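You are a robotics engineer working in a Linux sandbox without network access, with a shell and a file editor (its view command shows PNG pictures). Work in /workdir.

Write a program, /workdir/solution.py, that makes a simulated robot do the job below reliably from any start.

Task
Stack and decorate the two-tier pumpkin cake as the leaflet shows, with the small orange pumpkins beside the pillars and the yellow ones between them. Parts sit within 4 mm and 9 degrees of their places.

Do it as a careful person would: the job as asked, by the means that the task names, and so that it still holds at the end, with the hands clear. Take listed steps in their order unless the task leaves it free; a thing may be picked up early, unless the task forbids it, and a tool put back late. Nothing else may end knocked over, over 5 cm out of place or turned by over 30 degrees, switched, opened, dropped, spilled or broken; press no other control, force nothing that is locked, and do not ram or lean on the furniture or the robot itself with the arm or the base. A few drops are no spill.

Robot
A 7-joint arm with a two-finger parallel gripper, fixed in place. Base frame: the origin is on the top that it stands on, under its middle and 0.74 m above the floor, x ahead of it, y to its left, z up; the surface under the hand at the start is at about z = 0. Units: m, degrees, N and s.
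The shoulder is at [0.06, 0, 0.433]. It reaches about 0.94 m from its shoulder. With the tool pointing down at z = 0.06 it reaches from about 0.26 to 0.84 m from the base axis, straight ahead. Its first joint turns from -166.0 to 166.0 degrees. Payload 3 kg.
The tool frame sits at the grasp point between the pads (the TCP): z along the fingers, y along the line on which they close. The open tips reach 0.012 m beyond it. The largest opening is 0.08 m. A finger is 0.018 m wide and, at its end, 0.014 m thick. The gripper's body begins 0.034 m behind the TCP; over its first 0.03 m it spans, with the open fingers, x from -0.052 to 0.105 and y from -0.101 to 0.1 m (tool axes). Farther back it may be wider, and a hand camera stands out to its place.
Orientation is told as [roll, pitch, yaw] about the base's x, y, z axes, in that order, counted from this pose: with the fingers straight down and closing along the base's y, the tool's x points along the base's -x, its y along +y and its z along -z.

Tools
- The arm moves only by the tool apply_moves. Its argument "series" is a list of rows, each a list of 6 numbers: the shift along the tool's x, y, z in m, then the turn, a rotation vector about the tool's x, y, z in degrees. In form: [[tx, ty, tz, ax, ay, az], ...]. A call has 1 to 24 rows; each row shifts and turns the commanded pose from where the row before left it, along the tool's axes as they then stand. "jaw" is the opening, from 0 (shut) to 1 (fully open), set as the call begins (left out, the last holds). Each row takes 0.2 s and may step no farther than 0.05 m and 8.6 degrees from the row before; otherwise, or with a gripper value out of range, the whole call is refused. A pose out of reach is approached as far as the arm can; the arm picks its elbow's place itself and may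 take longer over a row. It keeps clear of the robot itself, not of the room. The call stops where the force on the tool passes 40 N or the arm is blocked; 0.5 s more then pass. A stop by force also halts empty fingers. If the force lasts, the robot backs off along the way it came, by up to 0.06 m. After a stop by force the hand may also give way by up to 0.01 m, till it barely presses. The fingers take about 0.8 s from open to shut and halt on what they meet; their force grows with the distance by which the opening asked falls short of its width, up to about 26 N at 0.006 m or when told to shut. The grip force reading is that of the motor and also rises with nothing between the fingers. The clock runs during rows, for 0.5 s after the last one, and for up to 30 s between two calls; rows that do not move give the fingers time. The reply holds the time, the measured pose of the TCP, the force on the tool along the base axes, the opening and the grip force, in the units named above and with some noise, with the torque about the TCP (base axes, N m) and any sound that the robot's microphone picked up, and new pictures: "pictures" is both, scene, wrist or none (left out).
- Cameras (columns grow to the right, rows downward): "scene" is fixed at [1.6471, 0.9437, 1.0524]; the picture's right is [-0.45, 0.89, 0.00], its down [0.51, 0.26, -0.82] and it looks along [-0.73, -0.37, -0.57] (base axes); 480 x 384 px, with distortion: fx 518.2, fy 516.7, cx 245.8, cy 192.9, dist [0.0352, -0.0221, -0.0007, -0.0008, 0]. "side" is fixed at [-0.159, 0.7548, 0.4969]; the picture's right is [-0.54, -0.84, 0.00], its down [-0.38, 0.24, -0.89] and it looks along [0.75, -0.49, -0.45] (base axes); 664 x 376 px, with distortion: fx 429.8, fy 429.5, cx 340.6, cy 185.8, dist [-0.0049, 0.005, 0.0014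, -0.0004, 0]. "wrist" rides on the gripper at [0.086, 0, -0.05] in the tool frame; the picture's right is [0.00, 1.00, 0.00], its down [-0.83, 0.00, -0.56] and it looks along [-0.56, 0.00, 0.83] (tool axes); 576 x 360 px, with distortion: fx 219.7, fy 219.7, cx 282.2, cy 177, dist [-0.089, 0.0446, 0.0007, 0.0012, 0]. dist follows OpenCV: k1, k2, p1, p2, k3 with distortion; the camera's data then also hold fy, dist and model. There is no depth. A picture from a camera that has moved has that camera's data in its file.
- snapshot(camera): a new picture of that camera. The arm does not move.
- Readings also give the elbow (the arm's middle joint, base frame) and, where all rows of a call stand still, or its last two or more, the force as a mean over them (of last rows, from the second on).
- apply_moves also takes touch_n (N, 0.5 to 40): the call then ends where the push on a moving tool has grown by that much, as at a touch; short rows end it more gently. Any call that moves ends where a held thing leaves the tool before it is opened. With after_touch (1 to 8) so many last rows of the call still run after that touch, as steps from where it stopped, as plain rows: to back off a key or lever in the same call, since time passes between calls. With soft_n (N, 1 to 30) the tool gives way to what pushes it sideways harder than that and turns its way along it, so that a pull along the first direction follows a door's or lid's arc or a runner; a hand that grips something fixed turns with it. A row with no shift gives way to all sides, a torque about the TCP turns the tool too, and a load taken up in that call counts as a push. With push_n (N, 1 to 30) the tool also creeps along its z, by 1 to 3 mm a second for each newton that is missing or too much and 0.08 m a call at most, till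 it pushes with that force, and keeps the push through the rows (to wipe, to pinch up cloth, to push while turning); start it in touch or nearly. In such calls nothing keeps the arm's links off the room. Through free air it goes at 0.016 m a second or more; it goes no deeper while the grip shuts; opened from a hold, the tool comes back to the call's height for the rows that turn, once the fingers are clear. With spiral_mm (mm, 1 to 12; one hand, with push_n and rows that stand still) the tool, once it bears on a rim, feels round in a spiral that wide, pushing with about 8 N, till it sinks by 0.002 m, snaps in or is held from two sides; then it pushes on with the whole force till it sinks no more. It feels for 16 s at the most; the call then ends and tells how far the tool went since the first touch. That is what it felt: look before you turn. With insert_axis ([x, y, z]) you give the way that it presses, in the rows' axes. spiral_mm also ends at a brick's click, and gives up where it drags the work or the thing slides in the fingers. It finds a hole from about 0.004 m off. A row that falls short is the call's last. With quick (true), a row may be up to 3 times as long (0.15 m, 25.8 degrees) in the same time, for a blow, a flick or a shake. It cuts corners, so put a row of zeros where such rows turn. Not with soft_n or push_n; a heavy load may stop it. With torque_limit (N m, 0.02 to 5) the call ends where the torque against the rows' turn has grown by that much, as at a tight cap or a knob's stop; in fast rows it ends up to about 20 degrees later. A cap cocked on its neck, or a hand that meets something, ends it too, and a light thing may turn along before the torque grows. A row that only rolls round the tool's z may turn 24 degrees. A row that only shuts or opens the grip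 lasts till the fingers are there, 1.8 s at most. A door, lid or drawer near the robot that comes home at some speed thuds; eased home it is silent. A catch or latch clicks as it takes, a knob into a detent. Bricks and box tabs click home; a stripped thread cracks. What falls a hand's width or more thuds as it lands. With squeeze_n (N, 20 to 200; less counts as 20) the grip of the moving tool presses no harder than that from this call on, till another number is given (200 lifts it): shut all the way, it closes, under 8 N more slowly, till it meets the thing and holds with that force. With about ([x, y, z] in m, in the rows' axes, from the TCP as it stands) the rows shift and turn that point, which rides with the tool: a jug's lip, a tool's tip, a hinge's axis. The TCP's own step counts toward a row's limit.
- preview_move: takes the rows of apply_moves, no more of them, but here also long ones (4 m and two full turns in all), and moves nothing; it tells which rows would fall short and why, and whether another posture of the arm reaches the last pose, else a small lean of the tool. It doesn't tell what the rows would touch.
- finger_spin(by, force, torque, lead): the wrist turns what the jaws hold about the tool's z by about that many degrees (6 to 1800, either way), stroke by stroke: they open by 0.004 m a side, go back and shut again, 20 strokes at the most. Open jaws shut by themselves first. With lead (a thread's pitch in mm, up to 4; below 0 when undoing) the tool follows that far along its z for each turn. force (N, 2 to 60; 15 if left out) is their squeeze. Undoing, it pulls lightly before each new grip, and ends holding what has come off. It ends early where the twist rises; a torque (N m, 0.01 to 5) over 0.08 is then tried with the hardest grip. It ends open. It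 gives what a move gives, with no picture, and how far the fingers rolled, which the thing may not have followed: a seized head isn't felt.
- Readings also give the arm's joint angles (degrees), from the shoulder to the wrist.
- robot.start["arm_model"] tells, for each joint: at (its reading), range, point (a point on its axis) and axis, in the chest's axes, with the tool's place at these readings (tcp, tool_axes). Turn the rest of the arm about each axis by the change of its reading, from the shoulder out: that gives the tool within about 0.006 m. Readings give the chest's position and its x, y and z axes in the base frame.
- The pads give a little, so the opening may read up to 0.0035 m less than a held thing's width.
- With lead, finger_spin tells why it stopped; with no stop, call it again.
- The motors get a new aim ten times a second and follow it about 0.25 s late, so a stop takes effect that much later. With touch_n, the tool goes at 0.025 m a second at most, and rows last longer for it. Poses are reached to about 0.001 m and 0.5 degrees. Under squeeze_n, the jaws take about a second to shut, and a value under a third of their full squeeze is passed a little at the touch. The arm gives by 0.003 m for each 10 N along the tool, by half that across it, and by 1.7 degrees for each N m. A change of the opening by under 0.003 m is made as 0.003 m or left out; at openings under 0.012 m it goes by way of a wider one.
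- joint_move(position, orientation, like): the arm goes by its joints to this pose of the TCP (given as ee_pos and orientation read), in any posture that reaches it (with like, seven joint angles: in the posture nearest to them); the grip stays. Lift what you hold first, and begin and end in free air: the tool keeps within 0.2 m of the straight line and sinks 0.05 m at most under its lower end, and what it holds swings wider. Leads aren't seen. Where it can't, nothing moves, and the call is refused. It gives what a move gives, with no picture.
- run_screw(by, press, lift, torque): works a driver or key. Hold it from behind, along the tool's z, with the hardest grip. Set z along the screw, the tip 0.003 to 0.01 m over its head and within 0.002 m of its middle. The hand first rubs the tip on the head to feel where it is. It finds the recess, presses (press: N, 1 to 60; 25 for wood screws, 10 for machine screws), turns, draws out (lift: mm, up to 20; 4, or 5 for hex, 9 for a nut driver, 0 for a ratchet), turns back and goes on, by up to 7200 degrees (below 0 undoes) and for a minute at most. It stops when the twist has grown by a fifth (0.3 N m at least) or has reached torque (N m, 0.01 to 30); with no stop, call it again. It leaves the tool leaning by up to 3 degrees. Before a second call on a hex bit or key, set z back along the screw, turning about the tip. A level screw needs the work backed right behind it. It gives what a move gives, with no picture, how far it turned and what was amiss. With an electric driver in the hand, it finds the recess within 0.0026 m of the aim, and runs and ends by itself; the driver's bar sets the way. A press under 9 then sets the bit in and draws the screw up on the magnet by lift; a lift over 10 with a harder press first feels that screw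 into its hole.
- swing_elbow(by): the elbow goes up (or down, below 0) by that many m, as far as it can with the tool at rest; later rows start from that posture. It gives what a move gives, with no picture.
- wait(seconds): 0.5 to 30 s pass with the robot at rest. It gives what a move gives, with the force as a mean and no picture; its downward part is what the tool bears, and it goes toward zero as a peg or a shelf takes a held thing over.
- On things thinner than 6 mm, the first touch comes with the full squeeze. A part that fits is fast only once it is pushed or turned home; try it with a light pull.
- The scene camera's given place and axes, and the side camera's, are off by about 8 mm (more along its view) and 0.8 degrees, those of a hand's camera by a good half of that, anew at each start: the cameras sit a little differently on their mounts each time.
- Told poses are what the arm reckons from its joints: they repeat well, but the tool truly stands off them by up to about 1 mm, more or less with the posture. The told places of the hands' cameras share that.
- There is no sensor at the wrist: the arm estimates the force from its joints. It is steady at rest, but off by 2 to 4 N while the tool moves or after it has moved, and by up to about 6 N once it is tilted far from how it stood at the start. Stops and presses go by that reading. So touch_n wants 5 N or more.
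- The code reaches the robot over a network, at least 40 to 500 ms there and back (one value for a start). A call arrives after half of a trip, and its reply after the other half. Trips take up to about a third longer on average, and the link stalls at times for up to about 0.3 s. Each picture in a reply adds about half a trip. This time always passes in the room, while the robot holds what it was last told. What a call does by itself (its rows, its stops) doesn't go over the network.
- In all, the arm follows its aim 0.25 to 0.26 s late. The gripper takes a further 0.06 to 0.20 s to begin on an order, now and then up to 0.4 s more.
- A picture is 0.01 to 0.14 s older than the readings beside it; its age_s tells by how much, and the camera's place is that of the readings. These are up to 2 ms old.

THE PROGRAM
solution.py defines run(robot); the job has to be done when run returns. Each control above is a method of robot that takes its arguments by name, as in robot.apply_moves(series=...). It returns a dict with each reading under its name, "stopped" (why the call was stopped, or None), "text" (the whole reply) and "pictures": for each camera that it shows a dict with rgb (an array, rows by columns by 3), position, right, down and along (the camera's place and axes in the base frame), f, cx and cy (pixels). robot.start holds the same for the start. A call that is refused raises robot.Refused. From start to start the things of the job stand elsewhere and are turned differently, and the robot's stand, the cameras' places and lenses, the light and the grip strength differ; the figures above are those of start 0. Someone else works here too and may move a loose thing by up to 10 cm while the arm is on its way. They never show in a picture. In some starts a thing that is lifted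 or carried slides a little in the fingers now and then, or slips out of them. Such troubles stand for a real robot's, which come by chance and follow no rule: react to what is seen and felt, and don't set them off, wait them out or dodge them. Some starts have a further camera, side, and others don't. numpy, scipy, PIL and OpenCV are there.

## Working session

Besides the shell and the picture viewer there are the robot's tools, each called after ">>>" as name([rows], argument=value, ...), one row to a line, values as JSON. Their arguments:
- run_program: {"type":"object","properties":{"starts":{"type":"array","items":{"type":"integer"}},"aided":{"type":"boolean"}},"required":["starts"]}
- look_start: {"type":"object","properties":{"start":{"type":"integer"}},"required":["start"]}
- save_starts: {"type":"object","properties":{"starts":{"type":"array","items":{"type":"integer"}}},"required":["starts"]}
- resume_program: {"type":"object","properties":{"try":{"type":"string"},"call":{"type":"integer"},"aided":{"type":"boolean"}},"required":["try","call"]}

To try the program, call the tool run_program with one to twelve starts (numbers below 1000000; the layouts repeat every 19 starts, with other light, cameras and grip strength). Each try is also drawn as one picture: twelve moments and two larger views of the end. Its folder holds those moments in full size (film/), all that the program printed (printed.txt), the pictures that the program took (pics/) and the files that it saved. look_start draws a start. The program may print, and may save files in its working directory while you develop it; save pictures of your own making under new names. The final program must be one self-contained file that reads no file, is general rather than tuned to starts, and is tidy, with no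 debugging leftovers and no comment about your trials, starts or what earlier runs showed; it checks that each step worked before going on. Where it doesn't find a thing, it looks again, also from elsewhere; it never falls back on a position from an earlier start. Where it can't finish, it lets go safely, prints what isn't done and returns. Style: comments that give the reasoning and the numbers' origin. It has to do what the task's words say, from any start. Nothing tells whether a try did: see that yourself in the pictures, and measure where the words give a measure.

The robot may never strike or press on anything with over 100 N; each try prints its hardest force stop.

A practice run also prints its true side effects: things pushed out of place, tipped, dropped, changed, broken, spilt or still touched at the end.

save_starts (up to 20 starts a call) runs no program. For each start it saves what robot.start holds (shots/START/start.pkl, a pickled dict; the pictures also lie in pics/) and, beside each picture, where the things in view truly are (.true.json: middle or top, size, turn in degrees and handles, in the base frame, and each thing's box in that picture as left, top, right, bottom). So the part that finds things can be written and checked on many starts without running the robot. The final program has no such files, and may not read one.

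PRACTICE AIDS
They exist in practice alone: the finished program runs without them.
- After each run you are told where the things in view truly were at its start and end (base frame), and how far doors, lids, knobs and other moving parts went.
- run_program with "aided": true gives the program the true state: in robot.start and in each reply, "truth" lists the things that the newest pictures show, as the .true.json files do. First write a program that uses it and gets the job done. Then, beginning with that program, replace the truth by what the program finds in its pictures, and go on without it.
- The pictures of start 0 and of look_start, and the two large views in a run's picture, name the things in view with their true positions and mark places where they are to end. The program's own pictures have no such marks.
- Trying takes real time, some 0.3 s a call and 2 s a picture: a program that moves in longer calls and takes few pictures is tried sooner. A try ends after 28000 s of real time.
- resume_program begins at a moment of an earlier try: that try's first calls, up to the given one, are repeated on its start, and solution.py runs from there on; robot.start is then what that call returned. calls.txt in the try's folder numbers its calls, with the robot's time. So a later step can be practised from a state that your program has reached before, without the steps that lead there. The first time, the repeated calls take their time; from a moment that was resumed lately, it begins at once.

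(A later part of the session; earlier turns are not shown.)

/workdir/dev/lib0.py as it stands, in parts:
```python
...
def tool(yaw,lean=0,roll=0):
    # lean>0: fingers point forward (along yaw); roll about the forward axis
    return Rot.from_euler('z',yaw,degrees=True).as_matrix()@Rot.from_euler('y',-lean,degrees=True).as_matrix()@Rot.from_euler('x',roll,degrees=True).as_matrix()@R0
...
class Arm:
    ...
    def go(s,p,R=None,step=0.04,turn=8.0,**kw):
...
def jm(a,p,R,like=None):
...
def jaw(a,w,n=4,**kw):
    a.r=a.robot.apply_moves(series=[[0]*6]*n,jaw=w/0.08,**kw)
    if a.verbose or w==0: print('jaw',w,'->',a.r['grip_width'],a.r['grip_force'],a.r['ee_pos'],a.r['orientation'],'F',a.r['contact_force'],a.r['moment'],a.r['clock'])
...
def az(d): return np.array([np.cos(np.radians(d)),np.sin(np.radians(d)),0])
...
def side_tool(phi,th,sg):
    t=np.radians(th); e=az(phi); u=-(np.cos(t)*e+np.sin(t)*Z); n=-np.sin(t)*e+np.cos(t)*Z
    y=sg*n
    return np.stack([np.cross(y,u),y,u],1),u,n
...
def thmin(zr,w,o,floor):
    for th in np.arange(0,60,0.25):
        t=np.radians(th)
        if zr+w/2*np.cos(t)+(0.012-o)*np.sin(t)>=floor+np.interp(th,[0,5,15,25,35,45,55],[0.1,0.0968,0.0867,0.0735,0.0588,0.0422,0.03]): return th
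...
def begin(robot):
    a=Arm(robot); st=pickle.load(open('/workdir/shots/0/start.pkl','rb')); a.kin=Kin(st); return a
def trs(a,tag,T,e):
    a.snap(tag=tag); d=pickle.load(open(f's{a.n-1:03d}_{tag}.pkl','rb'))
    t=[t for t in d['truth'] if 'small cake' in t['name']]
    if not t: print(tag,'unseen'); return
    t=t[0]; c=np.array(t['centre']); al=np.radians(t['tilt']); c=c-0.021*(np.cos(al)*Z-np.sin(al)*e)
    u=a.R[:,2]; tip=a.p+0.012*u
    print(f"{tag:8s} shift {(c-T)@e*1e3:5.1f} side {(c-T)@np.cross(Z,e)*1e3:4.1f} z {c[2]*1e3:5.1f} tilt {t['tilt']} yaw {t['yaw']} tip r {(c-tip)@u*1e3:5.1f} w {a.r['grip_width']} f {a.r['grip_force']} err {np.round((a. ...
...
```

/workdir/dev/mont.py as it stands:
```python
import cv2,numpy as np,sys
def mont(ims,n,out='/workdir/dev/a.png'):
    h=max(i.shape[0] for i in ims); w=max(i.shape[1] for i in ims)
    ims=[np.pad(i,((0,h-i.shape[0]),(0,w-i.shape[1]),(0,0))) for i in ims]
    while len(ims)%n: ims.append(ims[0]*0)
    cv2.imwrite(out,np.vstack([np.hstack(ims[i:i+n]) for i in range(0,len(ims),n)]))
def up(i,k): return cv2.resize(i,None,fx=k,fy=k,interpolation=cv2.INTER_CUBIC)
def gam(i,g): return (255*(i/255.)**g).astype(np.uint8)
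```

View /workdir/dev/a.png

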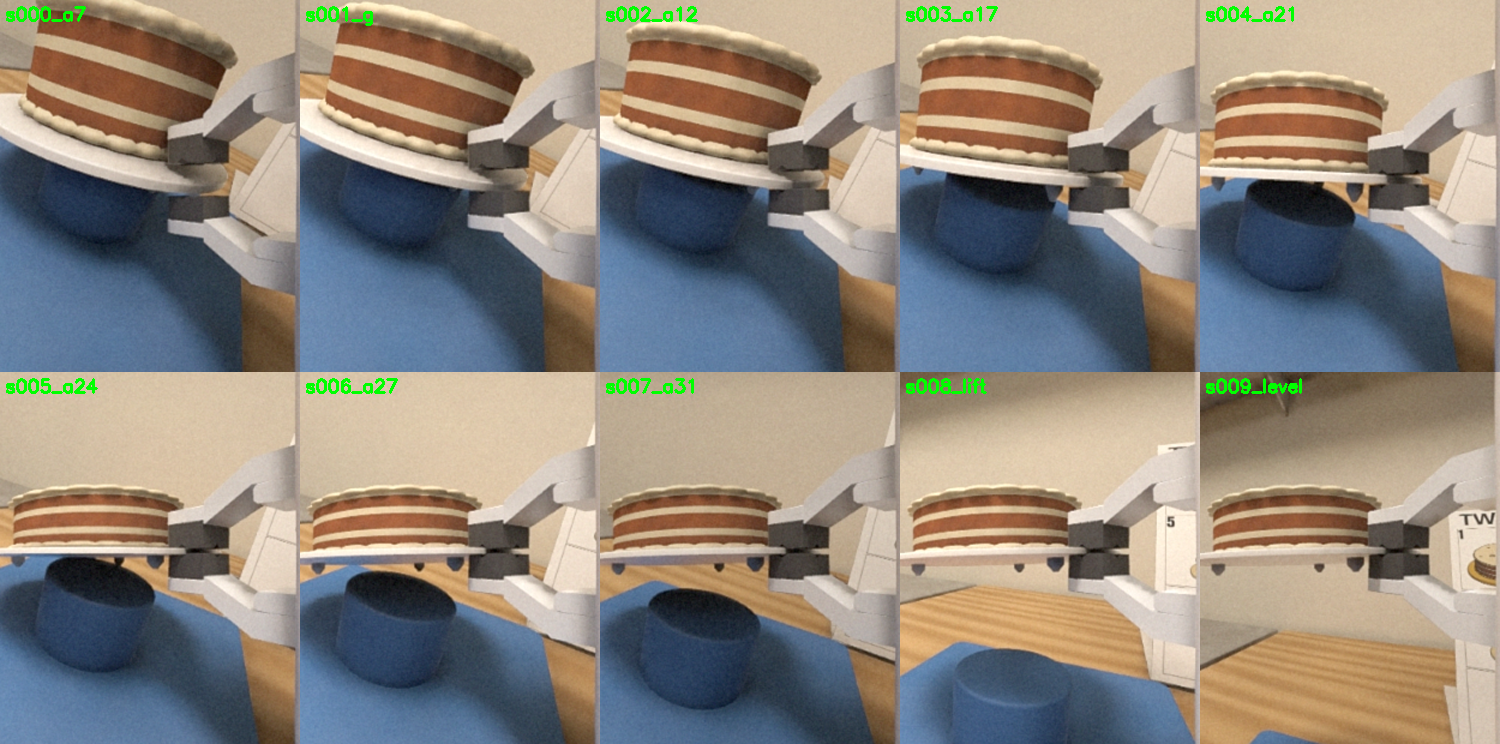

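```bash
cd /workdir; ls; ls dev runs; cat dev/lib0.py
```

```text
dev
pics
runs
shots
solution.py
start0
dev:
a.png
all_scene.png
all_side.png
all_wrist.png
b.png
ba.py
c.png
lay.py
lib0.py
mont.py
ov.py
pr.sh
reach.py
rect.py
show.py
sq.py

runs:
002_start1
003_start0
004_start17
005_start0
006_start0
007_start0
008_start0
009_start0
010_start0
011_start0
011_start1
011_start12
011_start4
012_start0
013_start0
014_start0
015_start0
016_start0
017_start0
018_start0
019_start0
020_start0
021_start0
022_start0
023_start0
024_start0
025_start0
026_start0
027_start0
028_start0
029_start0
030_start0
031_start0
032_start0
import numpy as np, cv2, pickle
from scipy.spatial.transform import Rotation as Rot
R0=np.diag([-1.,1,-1])
def rot(rpy): return Rot.from_euler('xyz',rpy,degrees=True).as_matrix()@R0
def rpy(R): return Rot.from_matrix(R@R0).as_euler('xyz',degrees=True)
def tool(yaw,lean=0,roll=0):
    # lean>0: fingers point forward (along yaw); roll about the forward axis
    return Rot.from_euler('z',yaw,degrees=True).as_matrix()@Rot.from_euler('y',-lean,degrees=True).as_matrix()@Rot.from_euler('x',roll,degrees=True).as_matrix()@R0
CAM=np.array([0.086,0,-0.05]); ALONG=np.array([-0.563,0,0.826])
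class Arm:
    verbose=False
    def __init__(s,robot):
        s.robot=robot; s.r=robot.start; s.n=0; s.log=[]; s.cmd=(s.p,s.R)
    @property
    def p(s): return np.array(s.r['ee_pos'])
    @property
    def R(s): return rot(s.r['orientation'])
    def rows(s,p,R,step=0.04,turn=8.0):
        p0,Ra=s.cmd
        rv=Rot.from_matrix(Ra.T@R).as_rotvec()
        n=int(max(1,np.ceil(np.linalg.norm(p-p0)/step),np.ceil(np.degrees(np.linalg.norm(rv))/turn)))
        out=[]
        for i in range(n):
            Ri=Ra@Rot.from_rotvec(rv*i/n).as_matrix()
            out.append([*(Ri.T@(p-p0)/n),*np.degrees(rv/n)])
        return [[float(x) for x in r] for r in out]
    def go(s,p,R=None,step=0.04,turn=8.0,**kw):
        p=np.array(p,float); R=s.R if R is None else R
        rows=s.rows(p,R,step,turn)
        for i in range(0,len(rows),24):
            s.r=s.robot.apply_moves(series=rows[i:i+24],**kw)
            if s.r['stopped']: break
        s.cmd=(s.p,s.R) if s.r['stopped'] else (p,R)
        if s.r['stopped'] or np.linalg.norm(s.p-p)>0.0016 or s.verbose: print('go',np.round(p,4),'err mm',np.round((s.p-p)*1000,1),'deg',np.round(np.degrees(Rot.from_matrix(s.R@R.T).as_rotvec()),1),'F',s.r['contact_force'],'M',s.r['moment'],'w',s.r['grip_width'],s.r['grip_force'],'q',np.round(s.r['joint angles']).astype(int),'t',s.r['clock'],s.r['stopped'],[l for l in s.r['text'].split('\n') if ':' not in l or 'sound' in l])
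        return s.r
    def snap(s,cam='wrist',tag=''):
        r=s.robot.snapshot(camera=cam)
        pic=r['pictures'][cam]
        d=dict(pic); d['ee_pos']=s.p; d['R']=s.R; d['truth']=r.get('truth'); d['w']=s.r['grip_width']
        pickle.dump(d,open(f's{s.n:03d}_{tag}.pkl','wb'))
        cv2.imwrite(f's{s.n:03d}_{tag}.png',pic['rgb'][...,::-1])
        s.n+=1
        return pic
    def view(s,target,R,d,tag='',**kw):
        s.go(np.array(target)-R@ALONG*d-R@CAM,R,**kw)
        return s.snap('wrist',tag)
class Kin:
    def __init__(s,start):
        m=start['arm_model']; C=np.array(start['chest axes']).T; o=np.array(start['chest position'])
        s.q0=np.array(m['at']); s.lo,s.hi=np.array(m['range']).T
        s.pt=np.array(m['point'])@C.T+o; s.ax=np.array(m['axis'])@C.T; s.ax/=np.linalg.norm(s.ax,axis=1)[:,None]
        s.tcp=C@m['tcp']+o; s.Rt=Rot.from_matrix(C@np.array(m['tool_axes']).T).as_matrix()
    def fk(s,q):
        Rs=Rot.from_rotvec(s.ax*np.radians(q-s.q0)[:,None]).as_matrix()
        R=np.eye(3); t=np.zeros(3); P=np.empty((7,3)); A=np.empty((7,3))
        for i in range(7):
            P[i]=R@s.pt[i]+t; A[i]=R@s.ax[i]
            R=R@Rs[i]; t=P[i]-R@s.pt[i]
        return R@s.tcp+t,R@s.Rt,P,A
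    def ik(s,p,R,q,w=np.array([.3,.3,2,.3,1,.3,.1]),pref=None):
        q=np.array(q,float); pref=q.copy() if pref is None else pref
        for it in range(80):
            pp,RR,P,A=s.fk(q)
            e=np.r_[p-pp,0.3*Rot.from_matrix(R@RR.T).as_rotvec()]
            J=np.vstack([np.cross(A,pp-P).T,0.3*A.T])
            Ji=J.T@np.linalg.inv(J@J.T+1e-4*np.eye(6))
            g=w*np.radians(pref-q)*0.2+ (np.exp((s.lo-q)/8)-np.exp((q-s.hi)/8))*0.5
            dq=Ji@e+(g-Ji@(J@g))*(it<60)
            dq*=min(1,0.3/np.abs(dq).max())
            q=np.clip(q+np.degrees(dq),s.lo+1,s.hi-1)
        return q if np.linalg.norm(e)<1e-3 else None
def seed(p,R):
    az=np.degrees(np.arctan2(p[1],p[0]-0.06)); f=R[:,1]; yaw=np.degrees(np.arctan2(-f[0],f[1]))
    q7=(az-yaw+225)%360-225
    return np.array([az,15,0,125,0,45,q7])
def jm(a,p,R,like=None):
    p=np.array(p,float)
    q=a.kin.ik(p,R,seed(p,R) if like is None else like)
    if q is None: raise RuntimeError(f'NO IK {p} {rpy(R)}')
    try: a.r=a.robot.joint_move(position=[float(x) for x in p],orientation=[float(x) for x in rpy(R)],like=[float(x) for x in q])
    except a.robot.Refused as e: print('refused',e); return False
    a.cmd=(p,R)
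    print('jm',np.round(p,4),'err',np.round((a.p-p)*1e3,1),'deg',np.round(np.degrees(Rot.from_matrix(a.R@R.T).as_rotvec()),1),'like',np.round(q),'q',a.r['joint angles'],'fk err',np.round((a.kin.fk(np.array(a.r['joint angles']))[0]-a.p)*1e3,1),'F',a.r['contact_force'],'t',a.r['clock'],a.r['stopped'])
    return True
def campose(target,R,d): return np.array(target)-R@ALONG*d-R@CAM

def jaw(a,w,n=4,**kw):
    a.r=a.robot.apply_moves(series=[[0]*6]*n,jaw=w/0.08,**kw)
    if a.verbose or w==0: print('jaw',w,'->',a.r['grip_width'],a.r['grip_force'],a.r['ee_pos'],a.r['orientation'],'F',a.r['contact_force'],a.r['moment'],a.r['clock'])
def tr(a,name):
    for c in ('scene','side'):
        r=a.robot.snapshot(camera=c); t=[(t['centre'],t['yaw'],t['tilt'],t['foot_top_z']) for t in r['truth'] if name in t['name']]
        if t: print('TRUTH',name,t); return t
def az(d): return np.array([np.cos(np.radians(d)),np.sin(np.radians(d)),0])
Z=np.array([0,0,1.])

def side_tool(phi,th,sg):
    t=np.radians(th); e=az(phi); u=-(np.cos(t)*e+np.sin(t)*Z); n=-np.sin(t)*e+np.cos(t)*Z
    y=sg*n
    return np.stack([np.cross(y,u),y,u],1),u,n
def anyik(k,p,R,n=40):
    rng=np.random.default_rng(0); out=[]
    for i in range(n):
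        q=seed(p,R); q[2]=rng.uniform(-60,60); q[4]=rng.uniform(-150,150); q[5]=rng.uniform(0,150); q[6]=rng.uniform(-200,110)
        pref=q.copy(); pref[2]=0
        q=k.ik(p,R,q,w=np.array([0,0,2,0,0,0,0]),pref=pref)
        if q is not None and not any(np.abs(q-o).max()<15 for o in out): out.append(q)
    return out
def trw(a,tag,name='small cake'):
    a.snap(tag=tag); d=pickle.load(open(f's{a.n-1:03d}_{tag}.pkl','rb'))
    print('   TRUTH',tag,[(t['centre'],t['yaw'],t['tilt'],t['foot_top_z']) for t in d['truth'] if name in t['name']],'w',a.r['grip_width'],a.r['grip_force'],'F',a.r['contact_force'],a.r['moment'])
def thmin(zr,w,o,floor):
    for th in np.arange(0,60,0.25):
        t=np.radians(th)
        if zr+w/2*np.cos(t)+(0.012-o)*np.sin(t)>=floor+np.interp(th,[0,5,15,25,35,45,55],[0.1,0.0968,0.0867,0.0735,0.0588,0.0422,0.03]): return th
class Tier:
    def __init__(s,a,phi=151,floor=0.0145):
        s.a=a; s.T=np.array([0.757,0.209,0]); s.phi=phi; s.e=az(phi); s.floor=floor
    def pose(s,al,sh,w,o,th=None):
        al=np.radians(al); L=0.098-sh
        rim=s.T+(-0.03+L*np.cos(al))*s.e+(0.052+L*np.sin(al))*Z
        th=thmin(rim[2],w,o,s.floor) if th is None else th
        R,u,n=side_tool(s.phi,th,1)
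        return rim+w/2*n-(0.012-o)*u,R
def begin(robot):
    a=Arm(robot); st=pickle.load(open('/workdir/shots/0/start.pkl','rb')); a.kin=Kin(st); return a
def trs(a,tag,T,e):
    a.snap(tag=tag); d=pickle.load(open(f's{a.n-1:03d}_{tag}.pkl','rb'))
    t=[t for t in d['truth'] if 'small cake' in t['name']]
    if not t: print(tag,'unseen'); return
    t=t[0]; c=np.array(t['centre']); al=np.radians(t['tilt']); c=c-0.021*(np.cos(al)*Z-np.sin(al)*e)
    u=a.R[:,2]; tip=a.p+0.012*u
    print(f"{tag:8s} shift {(c-T)@e*1e3:5.1f} side {(c-T)@np.cross(Z,e)*1e3:4.1f} z {c[2]*1e3:5.1f} tilt {t['tilt']} yaw {t['yaw']} tip r {(c-tip)@u*1e3:5.1f} w {a.r['grip_width']} f {a.r['grip_force']} err {np.round((a.p-a.cmd[0])*1e3,1)}",[l for l in a.r['text'].split('\n') if ':' not in l or 'sound' in l])
def preshift(a,T,yaw,S):
    g=az(yaw); R=tool(yaw,0); z=0.076*Z
    jaw(a,0.08); a.go(a.p+0.1*Z)
    jm(a,T-0.04*g+z+0.12*Z,R)
    a.go(T-0.04*g+z+0.04*Z,R,step=0.02); a.go(T-0.04*g+z,R,step=0.008)
    a.go(T+(S-0.0325)*g+z,R,step=0.003); a.go(T-0.035*g+z,R); a.go(T-0.035*g+z+0.12*Z,R)
    return T+S*g
```

```bash
cd /workdir; diff <(cat dev/lib0.py) solution.py; cat dev/show.py dev/pr.sh dev/sq.py; cat runs/032*/printed.txt | cut -c1-220
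```

```text
140a141,156
> def run(robot):
>     a=begin(robot)
>     T=np.array([0.757,0.209,0]); phi=151; sg=1; e=az(phi); floor=0.0135; C=T
>     def pose(al,s,w,o,th=None):
>         al=np.radians(al); L=0.098-s
>         rim=T+(-0.03+L*np.cos(al))*e+(0.052+L*np.sin(al))*Z
>         th=th or thmin(rim[2],w,o,floor); print('   th',th)
>         R,u,n=side_tool(phi,th,sg)
>         return rim+w/2*n-(0.012-o)*u,R
>     trs(a,'a7',C,e)
>     jaw(a,0.004,1); trs(a,'g',C,e)
>     for al,w,th in ((12,0.008,None),(17,0.006,None),(21,0.005,None),(24,0.004,24),(27,0.004,21),(31,0.005,18)):
>         a.go(*pose(al,0.008,w,0.011,th),step=0.002,turn=1); trs(a,f'a{al}',C,e)
>     p,R=a.cmd
>     a.go(p+0.02*Z,side_tool(phi,5,sg)[0],step=0.005,turn=2); trs(a,'lift',C,e)
>     a.go(p+0.1*Z,side_tool(phi,0,sg)[0],step=0.006,turn=2); a.r=robot.wait(seconds=1); trs(a,'level',C,e)
import sys,glob
from mont import *
run=sys.argv[1]; mode=sys.argv[2]
fs=sorted(glob.glob(f'/workdir/runs/{run}_*/s[0-9]*.png'))
if len(sys.argv)>3: fs=[fs[int(k)] for k in sys.argv[3:]]
out=[]
for f in fs:
    i=cv2.imread(f)
    if i.shape[1]==576:
        i=up(gam(np.rot90(i[100:350,130:440],1),.8),1.2) if mode=='side' else up(gam(i[::-1,::-1][0:300,170:420],.8),1.6)
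    i=i.copy(); cv2.putText(i,f.split('/')[-1][:-4],(5,20),0,0.6,(0,255,0),2); out.append(i)
mont(out,5)
sed -e 's/ q \[[^]]*\]//; s/like \[[^]]*\]//; s/fk err \[[^]]*\]//; s/ deg \[[^]]*\]//; s/ M \[[^]]*\]//; s/None \[\]//' /workdir/runs/$1*/printed.txt | cut -c1-200
from rect import *; import sys
from scipy.spatial.transform import Rotation as Rot
from scipy.ndimage import map_coordinates, gaussian_filter1d
run=int(sys.argv[1]); phi=np.radians(float(sys.argv[2]))
for f in sorted(glob.glob(f'/workdir/runs/{run:03d}_*/s[0-9]*.pkl')):
    p=pickle.load(open(f,'rb')); t=[t for t in p['truth'] if 'small cake' in t['name']]
    if not t or p['rgb'].shape[1]!=576: continue
    t=t[0]; e=np.array([np.cos(phi),np.sin(phi),0]); Rm=Rot.from_rotvec(np.cross(e,[0,0,1])*np.radians(t['tilt'])).as_matrix()
    c=(p['position']-t['centre'])@Rm; a0=np.arctan2(c[1],c[0])
    a=a0+np.linspace(-.25,.25,15); z=np.arange(-0.02,0.05,0.0001)
    P=t['centre']+np.stack(np.broadcast_arrays(0.045*np.cos(a)[:,None],0.045*np.sin(a)[:,None],z[None]),-1)@Rm.T
    uv=project(p,P); im=p['rgb'].astype(float); g=im[...,2]/(im[...,0]+5)
    v=map_coordinates(g,[uv[...,1],uv[...,0]],order=1).mean(0); m=v<0.5
    ed=z[1:][m[1:]!=m[:-1]]*1e3; ed=ed[ed>-13.5]
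    print(f.split('/')[-1],p['w'],np.round(ed,1),np.round(ed[5]-ed[0],1) if len(ed)>5 else '')
a7       shift -13.2 side  0.2 z  54.2 tilt 8 yaw -177.0 tip r  49.9 w 0.0126 f 0.0 err [0. 0. 0.] []
g        shift -14.6 side  0.6 z  55.2 tilt 8 yaw -178.0 tip r  50.9 w 0.0086 f 20.4 err [0.8 0.  1.2] []
   th 33.5
a12      shift -10.2 side  0.3 z  56.3 tilt 10 yaw -177.0 tip r  53.2 w 0.0072 f 14.7 err [ 0.9 -0.2 -0.3] []
   th 29.0
a17      shift -11.7 side  0.6 z  57.8 tilt 16 yaw -176.0 tip r  57.5 w 0.0058 f 5.4 err [ 0.9 -0.1 -0.1] []
   th 25.25
go [0.7099 0.2351 0.0869] err mm [ 0.3  0.2 -0.8] deg [-0.1 -0.1 -0.3] F [1.4, -4.9, -1.4] M [0.05, -0.17, 0.06] w 0.0043 1.4 q [  35   56   -7   95 -102   49 -119] t 192.8 stopped in row 4: the held thing left the tool;
a21      shift -12.2 side  0.5 z  58.4 tilt 21 yaw -176.0 tip r  59.4 w 0.0043 f 1.4 err [0. 0. 0.] []
   th 24
a24      shift -11.2 side  0.5 z  57.8 tilt 24 yaw -175.0 tip r  58.6 w 0.0018 f 25.4 err [ 0.4 -0.3 -1. ] []
   th 21
a27      shift -13.4 side  0.4 z  62.8 tilt 24 yaw -175.0 tip r  59.2 w 0.0022 f 26.2 err [-0.2  0.3 -0.8] []
   th 18
a31      shift -17.5 side -0.2 z  72.4 tilt 21 yaw -175.0 tip r  58.2 w 0.0022 f 26.1 err [ 0.4  0.3 -0.6] []
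lift     shift -22.1 side -0.2 z 107.2 tilt 8 yaw -177.0 tip r  58.5 w 0.0022 f 26.2 err [-0.   0.3 -0.7] []
level    shift -23.1 side  0.3 z 193.0 tilt 3 yaw -177.0 tip r  58.5 w 0.0022 f 26.3 err [ 0.2  0.4 -0.4] []
```

```bash
cd /workdir; cat dev/lib0.py > solution.py; cat >> solution.py <<'E'
def run(robot):
    a=begin(robot)
    T=np.array([0.757,0.209,0]); phi=151; sg=1; e=az(phi); floor=0.0135; C=T; g=0.0028
    def pose(al,s,w,o,th=None):
        al=np.radians(al); L=0.098-s
        rim=T+(-0.03+L*np.cos(al))*e+(0.052+L*np.sin(al))*Z
        th=th or thmin(rim[2],w,o,floor); print('   th',th)
        R,u,n=side_tool(phi,th,sg)
        return rim+w/2*n-(0.012-o)*u,R
    trs(a,'a7',C,e)
    jaw(a,g,1); trs(a,'g',C,e)
    for al,w,th in ((12,0.008,None),(17,0.006,None),(21,0.005,None),(24,0.004,24),(27,0.004,21),(31,0.005,18)):
        a.go(*pose(al,0.008,w,0.011,th),step=0.002,turn=1,jaw=g/0.08); trs(a,f'a{al}',C,e)
    p,R=a.cmd
    a.go(p+0.02*Z,side_tool(phi,5,sg)[0],step=0.005,turn=2,jaw=g/0.08); trs(a,'lift',C,e)
    a.go(p+0.1*Z,side_tool(phi,0,sg)[0],step=0.006,turn=2,jaw=g/0.08); jaw(a,g,5); trs(a,'level',C,e)
    jaw(a,g,24); trs(a,'level',C,e)
E
```

```text
(no output)
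```

>>> resume_program(try="018_start0", call=161, aided=true)

```text
start 0: the program ran to its end; ended at 213 s after 22 calls; force stops 0; side effects: cake upper is still touched; picture: runs/033_start0/film.png
truly, at the start (base frame, m): cake pillar middle [0.684, 0.355, 0.07], turned -177.0 degrees; cake pillar middle [0.749, 0.358, 0.07], turned -177.0 degrees; cake pillar middle [0.814, 0.362, 0.07], turned -177.0 degrees; small sugar pumpkin middle [0.262, 0.37, 0.036], turned -178.0 degrees; small sugar pumpkin middle [0.198, 0.368, 0.036], turned -178.0 degrees; small sugar pumpkin middle [0.2, 0.303, 0.036], turned -178.0 degrees; small sugar pumpkin middle [0.265, 0.305, 0.036], turned -178.0 degrees; small sugar pumpkin middle [0.133, 0.365, 0.036], turned -178.0 degrees; small sugar pumpkin middle [0.135, 0.3, 0.036], turned -178.0 degrees; small cake tier middle [0.757, 0.209, 0.073], turned -177.0 degrees; large sugar pumpkin middle [0.244, 0.21, 0.041], turned -178.0 degrees; cinnamon stick middle [0.159, 0.206, 0.032], turned -178.0 degrees; cake leaflet middle [0.465, -0.025, 0.133], turned 180.0 degrees; large cake tier middle [0.465, 0.255, 0.039], turned -180.0 degrees
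truly, at the end (base frame, m): cake pillar middle [0.504, 0.278, 0.07], turned -177.0 degrees; cake pillar middle [0.466, 0.21, 0.07], turned -175.0 degrees; cake pillar middle [0.426, 0.278, 0.07], turned -173.0 degrees; small sugar pumpkin middle [0.262, 0.37, 0.036], turned -178.0 degrees; small sugar pumpkin middle [0.198, 0.368, 0.036], turned -178.0 degrees; small sugar pumpkin middle [0.2, 0.303, 0.036], turned -178.0 degrees; small sugar pumpkin middle [0.265, 0.305, 0.036], turned -178.0 degrees; small sugar pumpkin middle [0.133, 0.365, 0.036], turned -178.0 degrees; small sugar pumpkin middle [0.135, 0.3, 0.036], turned -178.0 degrees; small cake tier middle [0.777, 0.198, 0.215], turned -177.0 degrees; large sugar pumpkin middle [0.244, 0.21, 0.041], turned -178.0 degrees; cinnamon stick middle [0.159, 0.206, 0.032], turned -178.0 degrees; tier board middle [0.756, 0.243, 0.026], turned -177.0 degrees; large cake tier middle [0.465, 0.255, 0.039], turned -180.0 degrees; cake leaflet middle [0.465, -0.025, 0.133], turned 180.0 degrees
a7       shift -13.2 side  0.2 z  54.2 tilt 8 yaw -177.0 tip r  49.9 w 0.0126 f 0.0 err [0. 0. 0.] []
g        shift -14.6 side  0.6 z  54.2 tilt 8 yaw -178.0 tip r  51.4 w 0.009 f 15.4 err [0.2 0.  0.5] []
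   th 33.5
a12      shift -11.6 side  0.7 z  56.3 tilt 10 yaw -177.0 tip r  54.1 w 0.0068 f 18.3 err [ 1.4 -0.8  0.1] []
   th 29.0
a17      shift -10.3 side  0.2 z  57.8 tilt 16 yaw -176.0 tip r  56.4 w 0.005 f 10.4 err [ 0.7 -0.2 -0.1] []
   th 25.25
a21      shift -11.2 side  0.1 z  59.3 tilt 20 yaw -175.0 tip r  58.1 w 0.004 f 4.1 err [ 0.3 -0.  -0.6] []
   th 24
go [0.7112 0.2344 0.0908] err mm [ 0.4 -0.6 -0.6] deg [ 0.3 -0.4 -0.2] F [1.4, -4.4, -3.0] M [0.08, -0.02, -0.02] w 0.0025 25.8 q [  36   56   -8   96 -103   50 -118] t 195.5 stopped in row 3: the held thing left the tool; the commanded pose is now the measured one []
a24      shift -11.5 side  0.5 z  58.7 tilt 23 yaw -175.0 tip r  58.6 w 0.0025 f 25.8 err [0. 0. 0.] []
   th 21
a27      shift -13.3 side -0.5 z  63.7 tilt 23 yaw -175.0 tip r  58.2 w 0.0022 f 25.7 err [ 0.1 -0.3 -0.8] []
   th 18
a31      shift -17.0 side  0.3 z  73.3 tilt 20 yaw -175.0 tip r  58.2 w 0.0022 f 26.2 err [-0.4  0.5 -0.3] []
lift     shift -22.0 side -1.0 z 107.2 tilt 7 yaw -177.0 tip r  58.5 w 0.0022 f 26.2 err [-0.   0.5 -0.1] []
level    shift -21.7 side -0.1 z 194.0 tilt 3 yaw -177.0 tip r  57.4 w 0.0022 f 26.0 err [-0.3  0.2 -0.6] []
level    shift -21.7 side -0.1 z 194.0 tilt 3 yaw -177.0 tip r  57.4 w 0.0022 f 26.1 err [-0.3  0.2 -0.6] []
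```

```bash
cd /workdir/dev; python sq.py 33 151; python show.py 033 front; cat ../runs/033*/calls.txt | tail -24 | cut -c1-200; cat ../runs/032*/calls.txt | tail -20 | cut -c1-200
```

```text
s000_a7.pkl 0.0126 [-10.   -3.9   0.9  12.   16.7  25.1] 35.1
s001_g.pkl 0.009 [-9.4 -3.6  1.  11.6 16.2 24.1] 33.5
s002_a12.pkl 0.0068 [-9.5 -4.2 -0.   9.7 14.  21.3] 30.8
s003_a17.pkl 0.005 [-9.4 -4.5 -0.5  8.6 12.6 19.5] 28.9
s004_a21.pkl 0.004 [-9.3 -4.5 -0.4  8.5 12.6 19.4] 28.7
s005_a24.pkl 0.0025 [-8.9 -5.3 -2.2  4.5  7.6 12.7] 21.6
s006_a27.pkl 0.0022 [-9.6 -6.4 -3.5  2.5  5.3  9.9] 19.5
s007_a31.pkl 0.0022 [-9.9 -6.7 -3.9  2.2  4.9  9.6] 19.5
s008_lift.pkl 0.0022 [-9.  -5.9 -3.   3.1  5.8 10.6] 19.6
s009_level.pkl 0.0022 [-9.9 -6.7 -3.9  2.3  5.1  9.9] 19.8
s010_level.pkl 0.0022 [-9.9 -6.8 -4.   2.2  4.9  9.7] 19.6
160 183.3 s snapshot
161 185.1 s apply_moves
162 185.2 s snapshot
163 186.4 s apply_moves
164 186.7 s snapshot
165 188.7 s apply_moves
166 188.9 s snapshot
167 191.2 s apply_moves
168 191.4 s snapshot
169 193.5 s apply_moves
170 193.7 s snapshot
171 195.5 s apply_moves
172 195.7 s snapshot
173 197.1 s apply_moves
174 197.3 s snapshot
175 198.9 s apply_moves
176 199.1 s snapshot
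177 201.3 s apply_moves
178 201.5 s snapshot
179 205.1 s apply_moves
180 206.8 s apply_moves
181 206.9 s snapshot
182 212.5 s apply_moves
183 212.7 s snapshot
162 185.2 s snapshot
163 186.7 s apply_moves
164 186.8 s snapshot
165 189.0 s apply_moves
166 189.1 s snapshot
167 191.1 s apply_moves
168 191.3 s snapshot
169 192.8 s apply_moves
170 193.0 s snapshot
171 194.4 s apply_moves
172 194.6 s snapshot
173 196.2 s apply_moves
174 196.3 s snapshot
175 197.9 s apply_moves
176 198.1 s snapshot
177 200.3 s apply_moves
178 200.5 s snapshot
179 204.1 s apply_moves
180 205.7 s wait
181 205.9 s snapshot
```

View /workdir/dev/a.png

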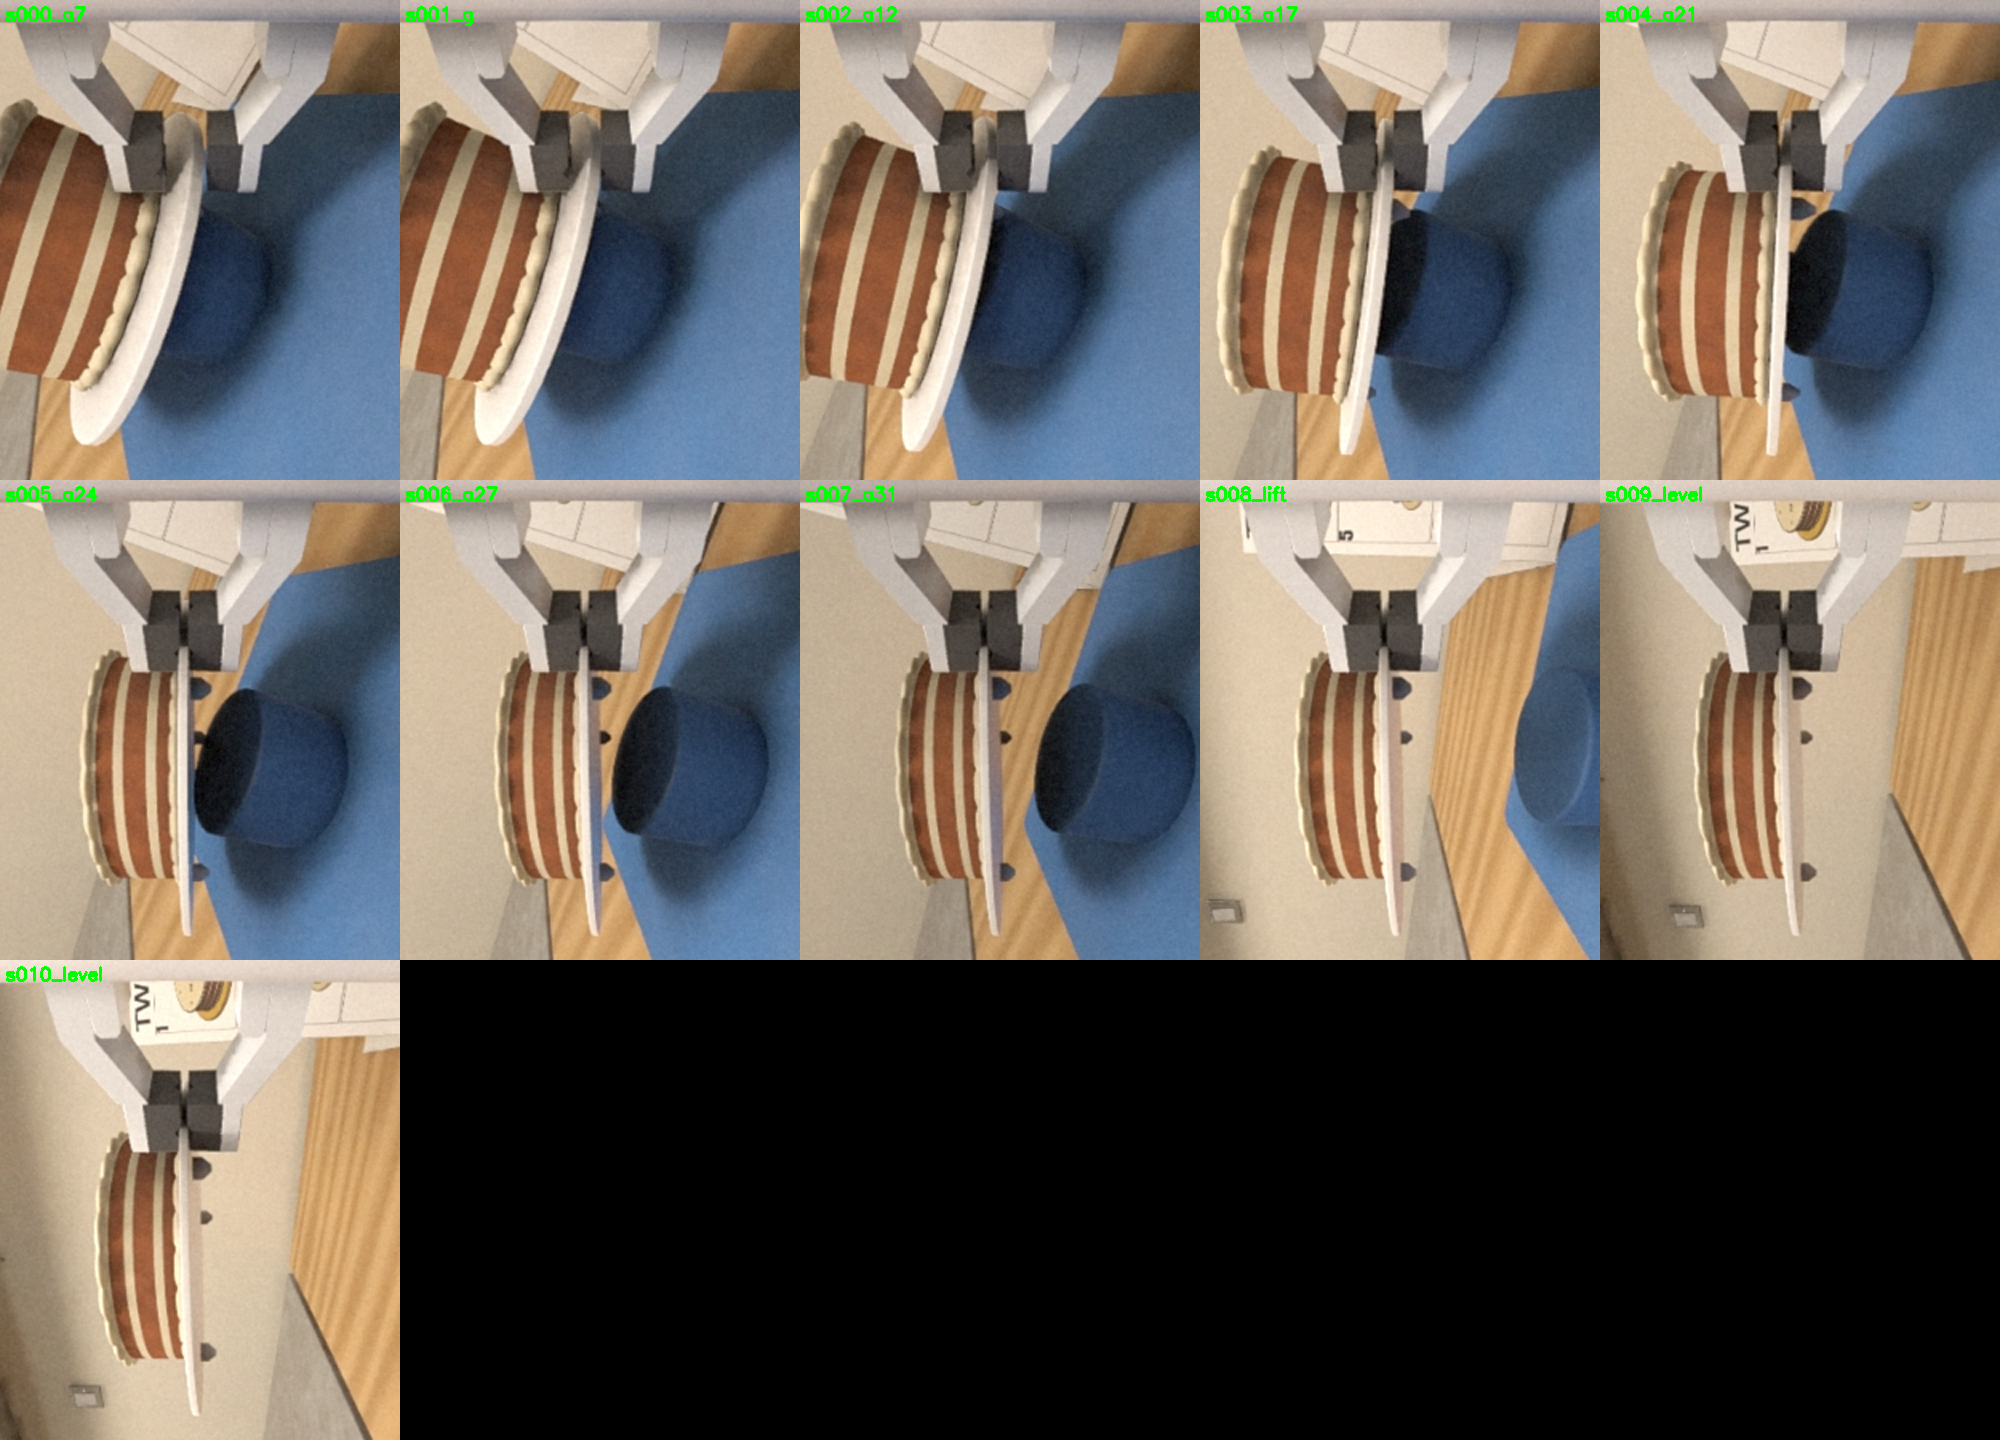

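```bash
cd /workdir; cat dev/lib0.py > solution.py; cat >> solution.py <<'E'
def run(robot):
    a=begin(robot)
    def J(w,n=1,**kw):
        a.r=robot.apply_moves(series=[[0]*6]*n,jaw=w/0.08,**kw); print('  ask',w,'->',a.r['grip_width'],a.r['grip_force'],a.r['clock'],a.r['stopped'])
    def W(t=2):
        a.r=robot.wait(seconds=t); print('     wait',a.r['grip_width'],a.r['grip_force'],a.r['clock'],a.r['stopped'])
    a.go(a.p+0.2*Z)
    for g in (0.008,0.0065,0.005,0.004,0.0028,0.002,0.001,0.0003):
        J(0.02); J(g); W(); J(g,3); W()
    print('pillar')
    P=np.array([0.504,0.278,0.118]); R=tool(60,0)
    J(0.04); jm(a,P+0.1*Z,R); a.go(P,R,step=0.02)
    for g in (0.0155,0.014,0.012):
        J(0.03); J(g); W(); W(5)
    J(0.04); a.go(P+0.1*Z,R)
E
```

```text
(no output)
```

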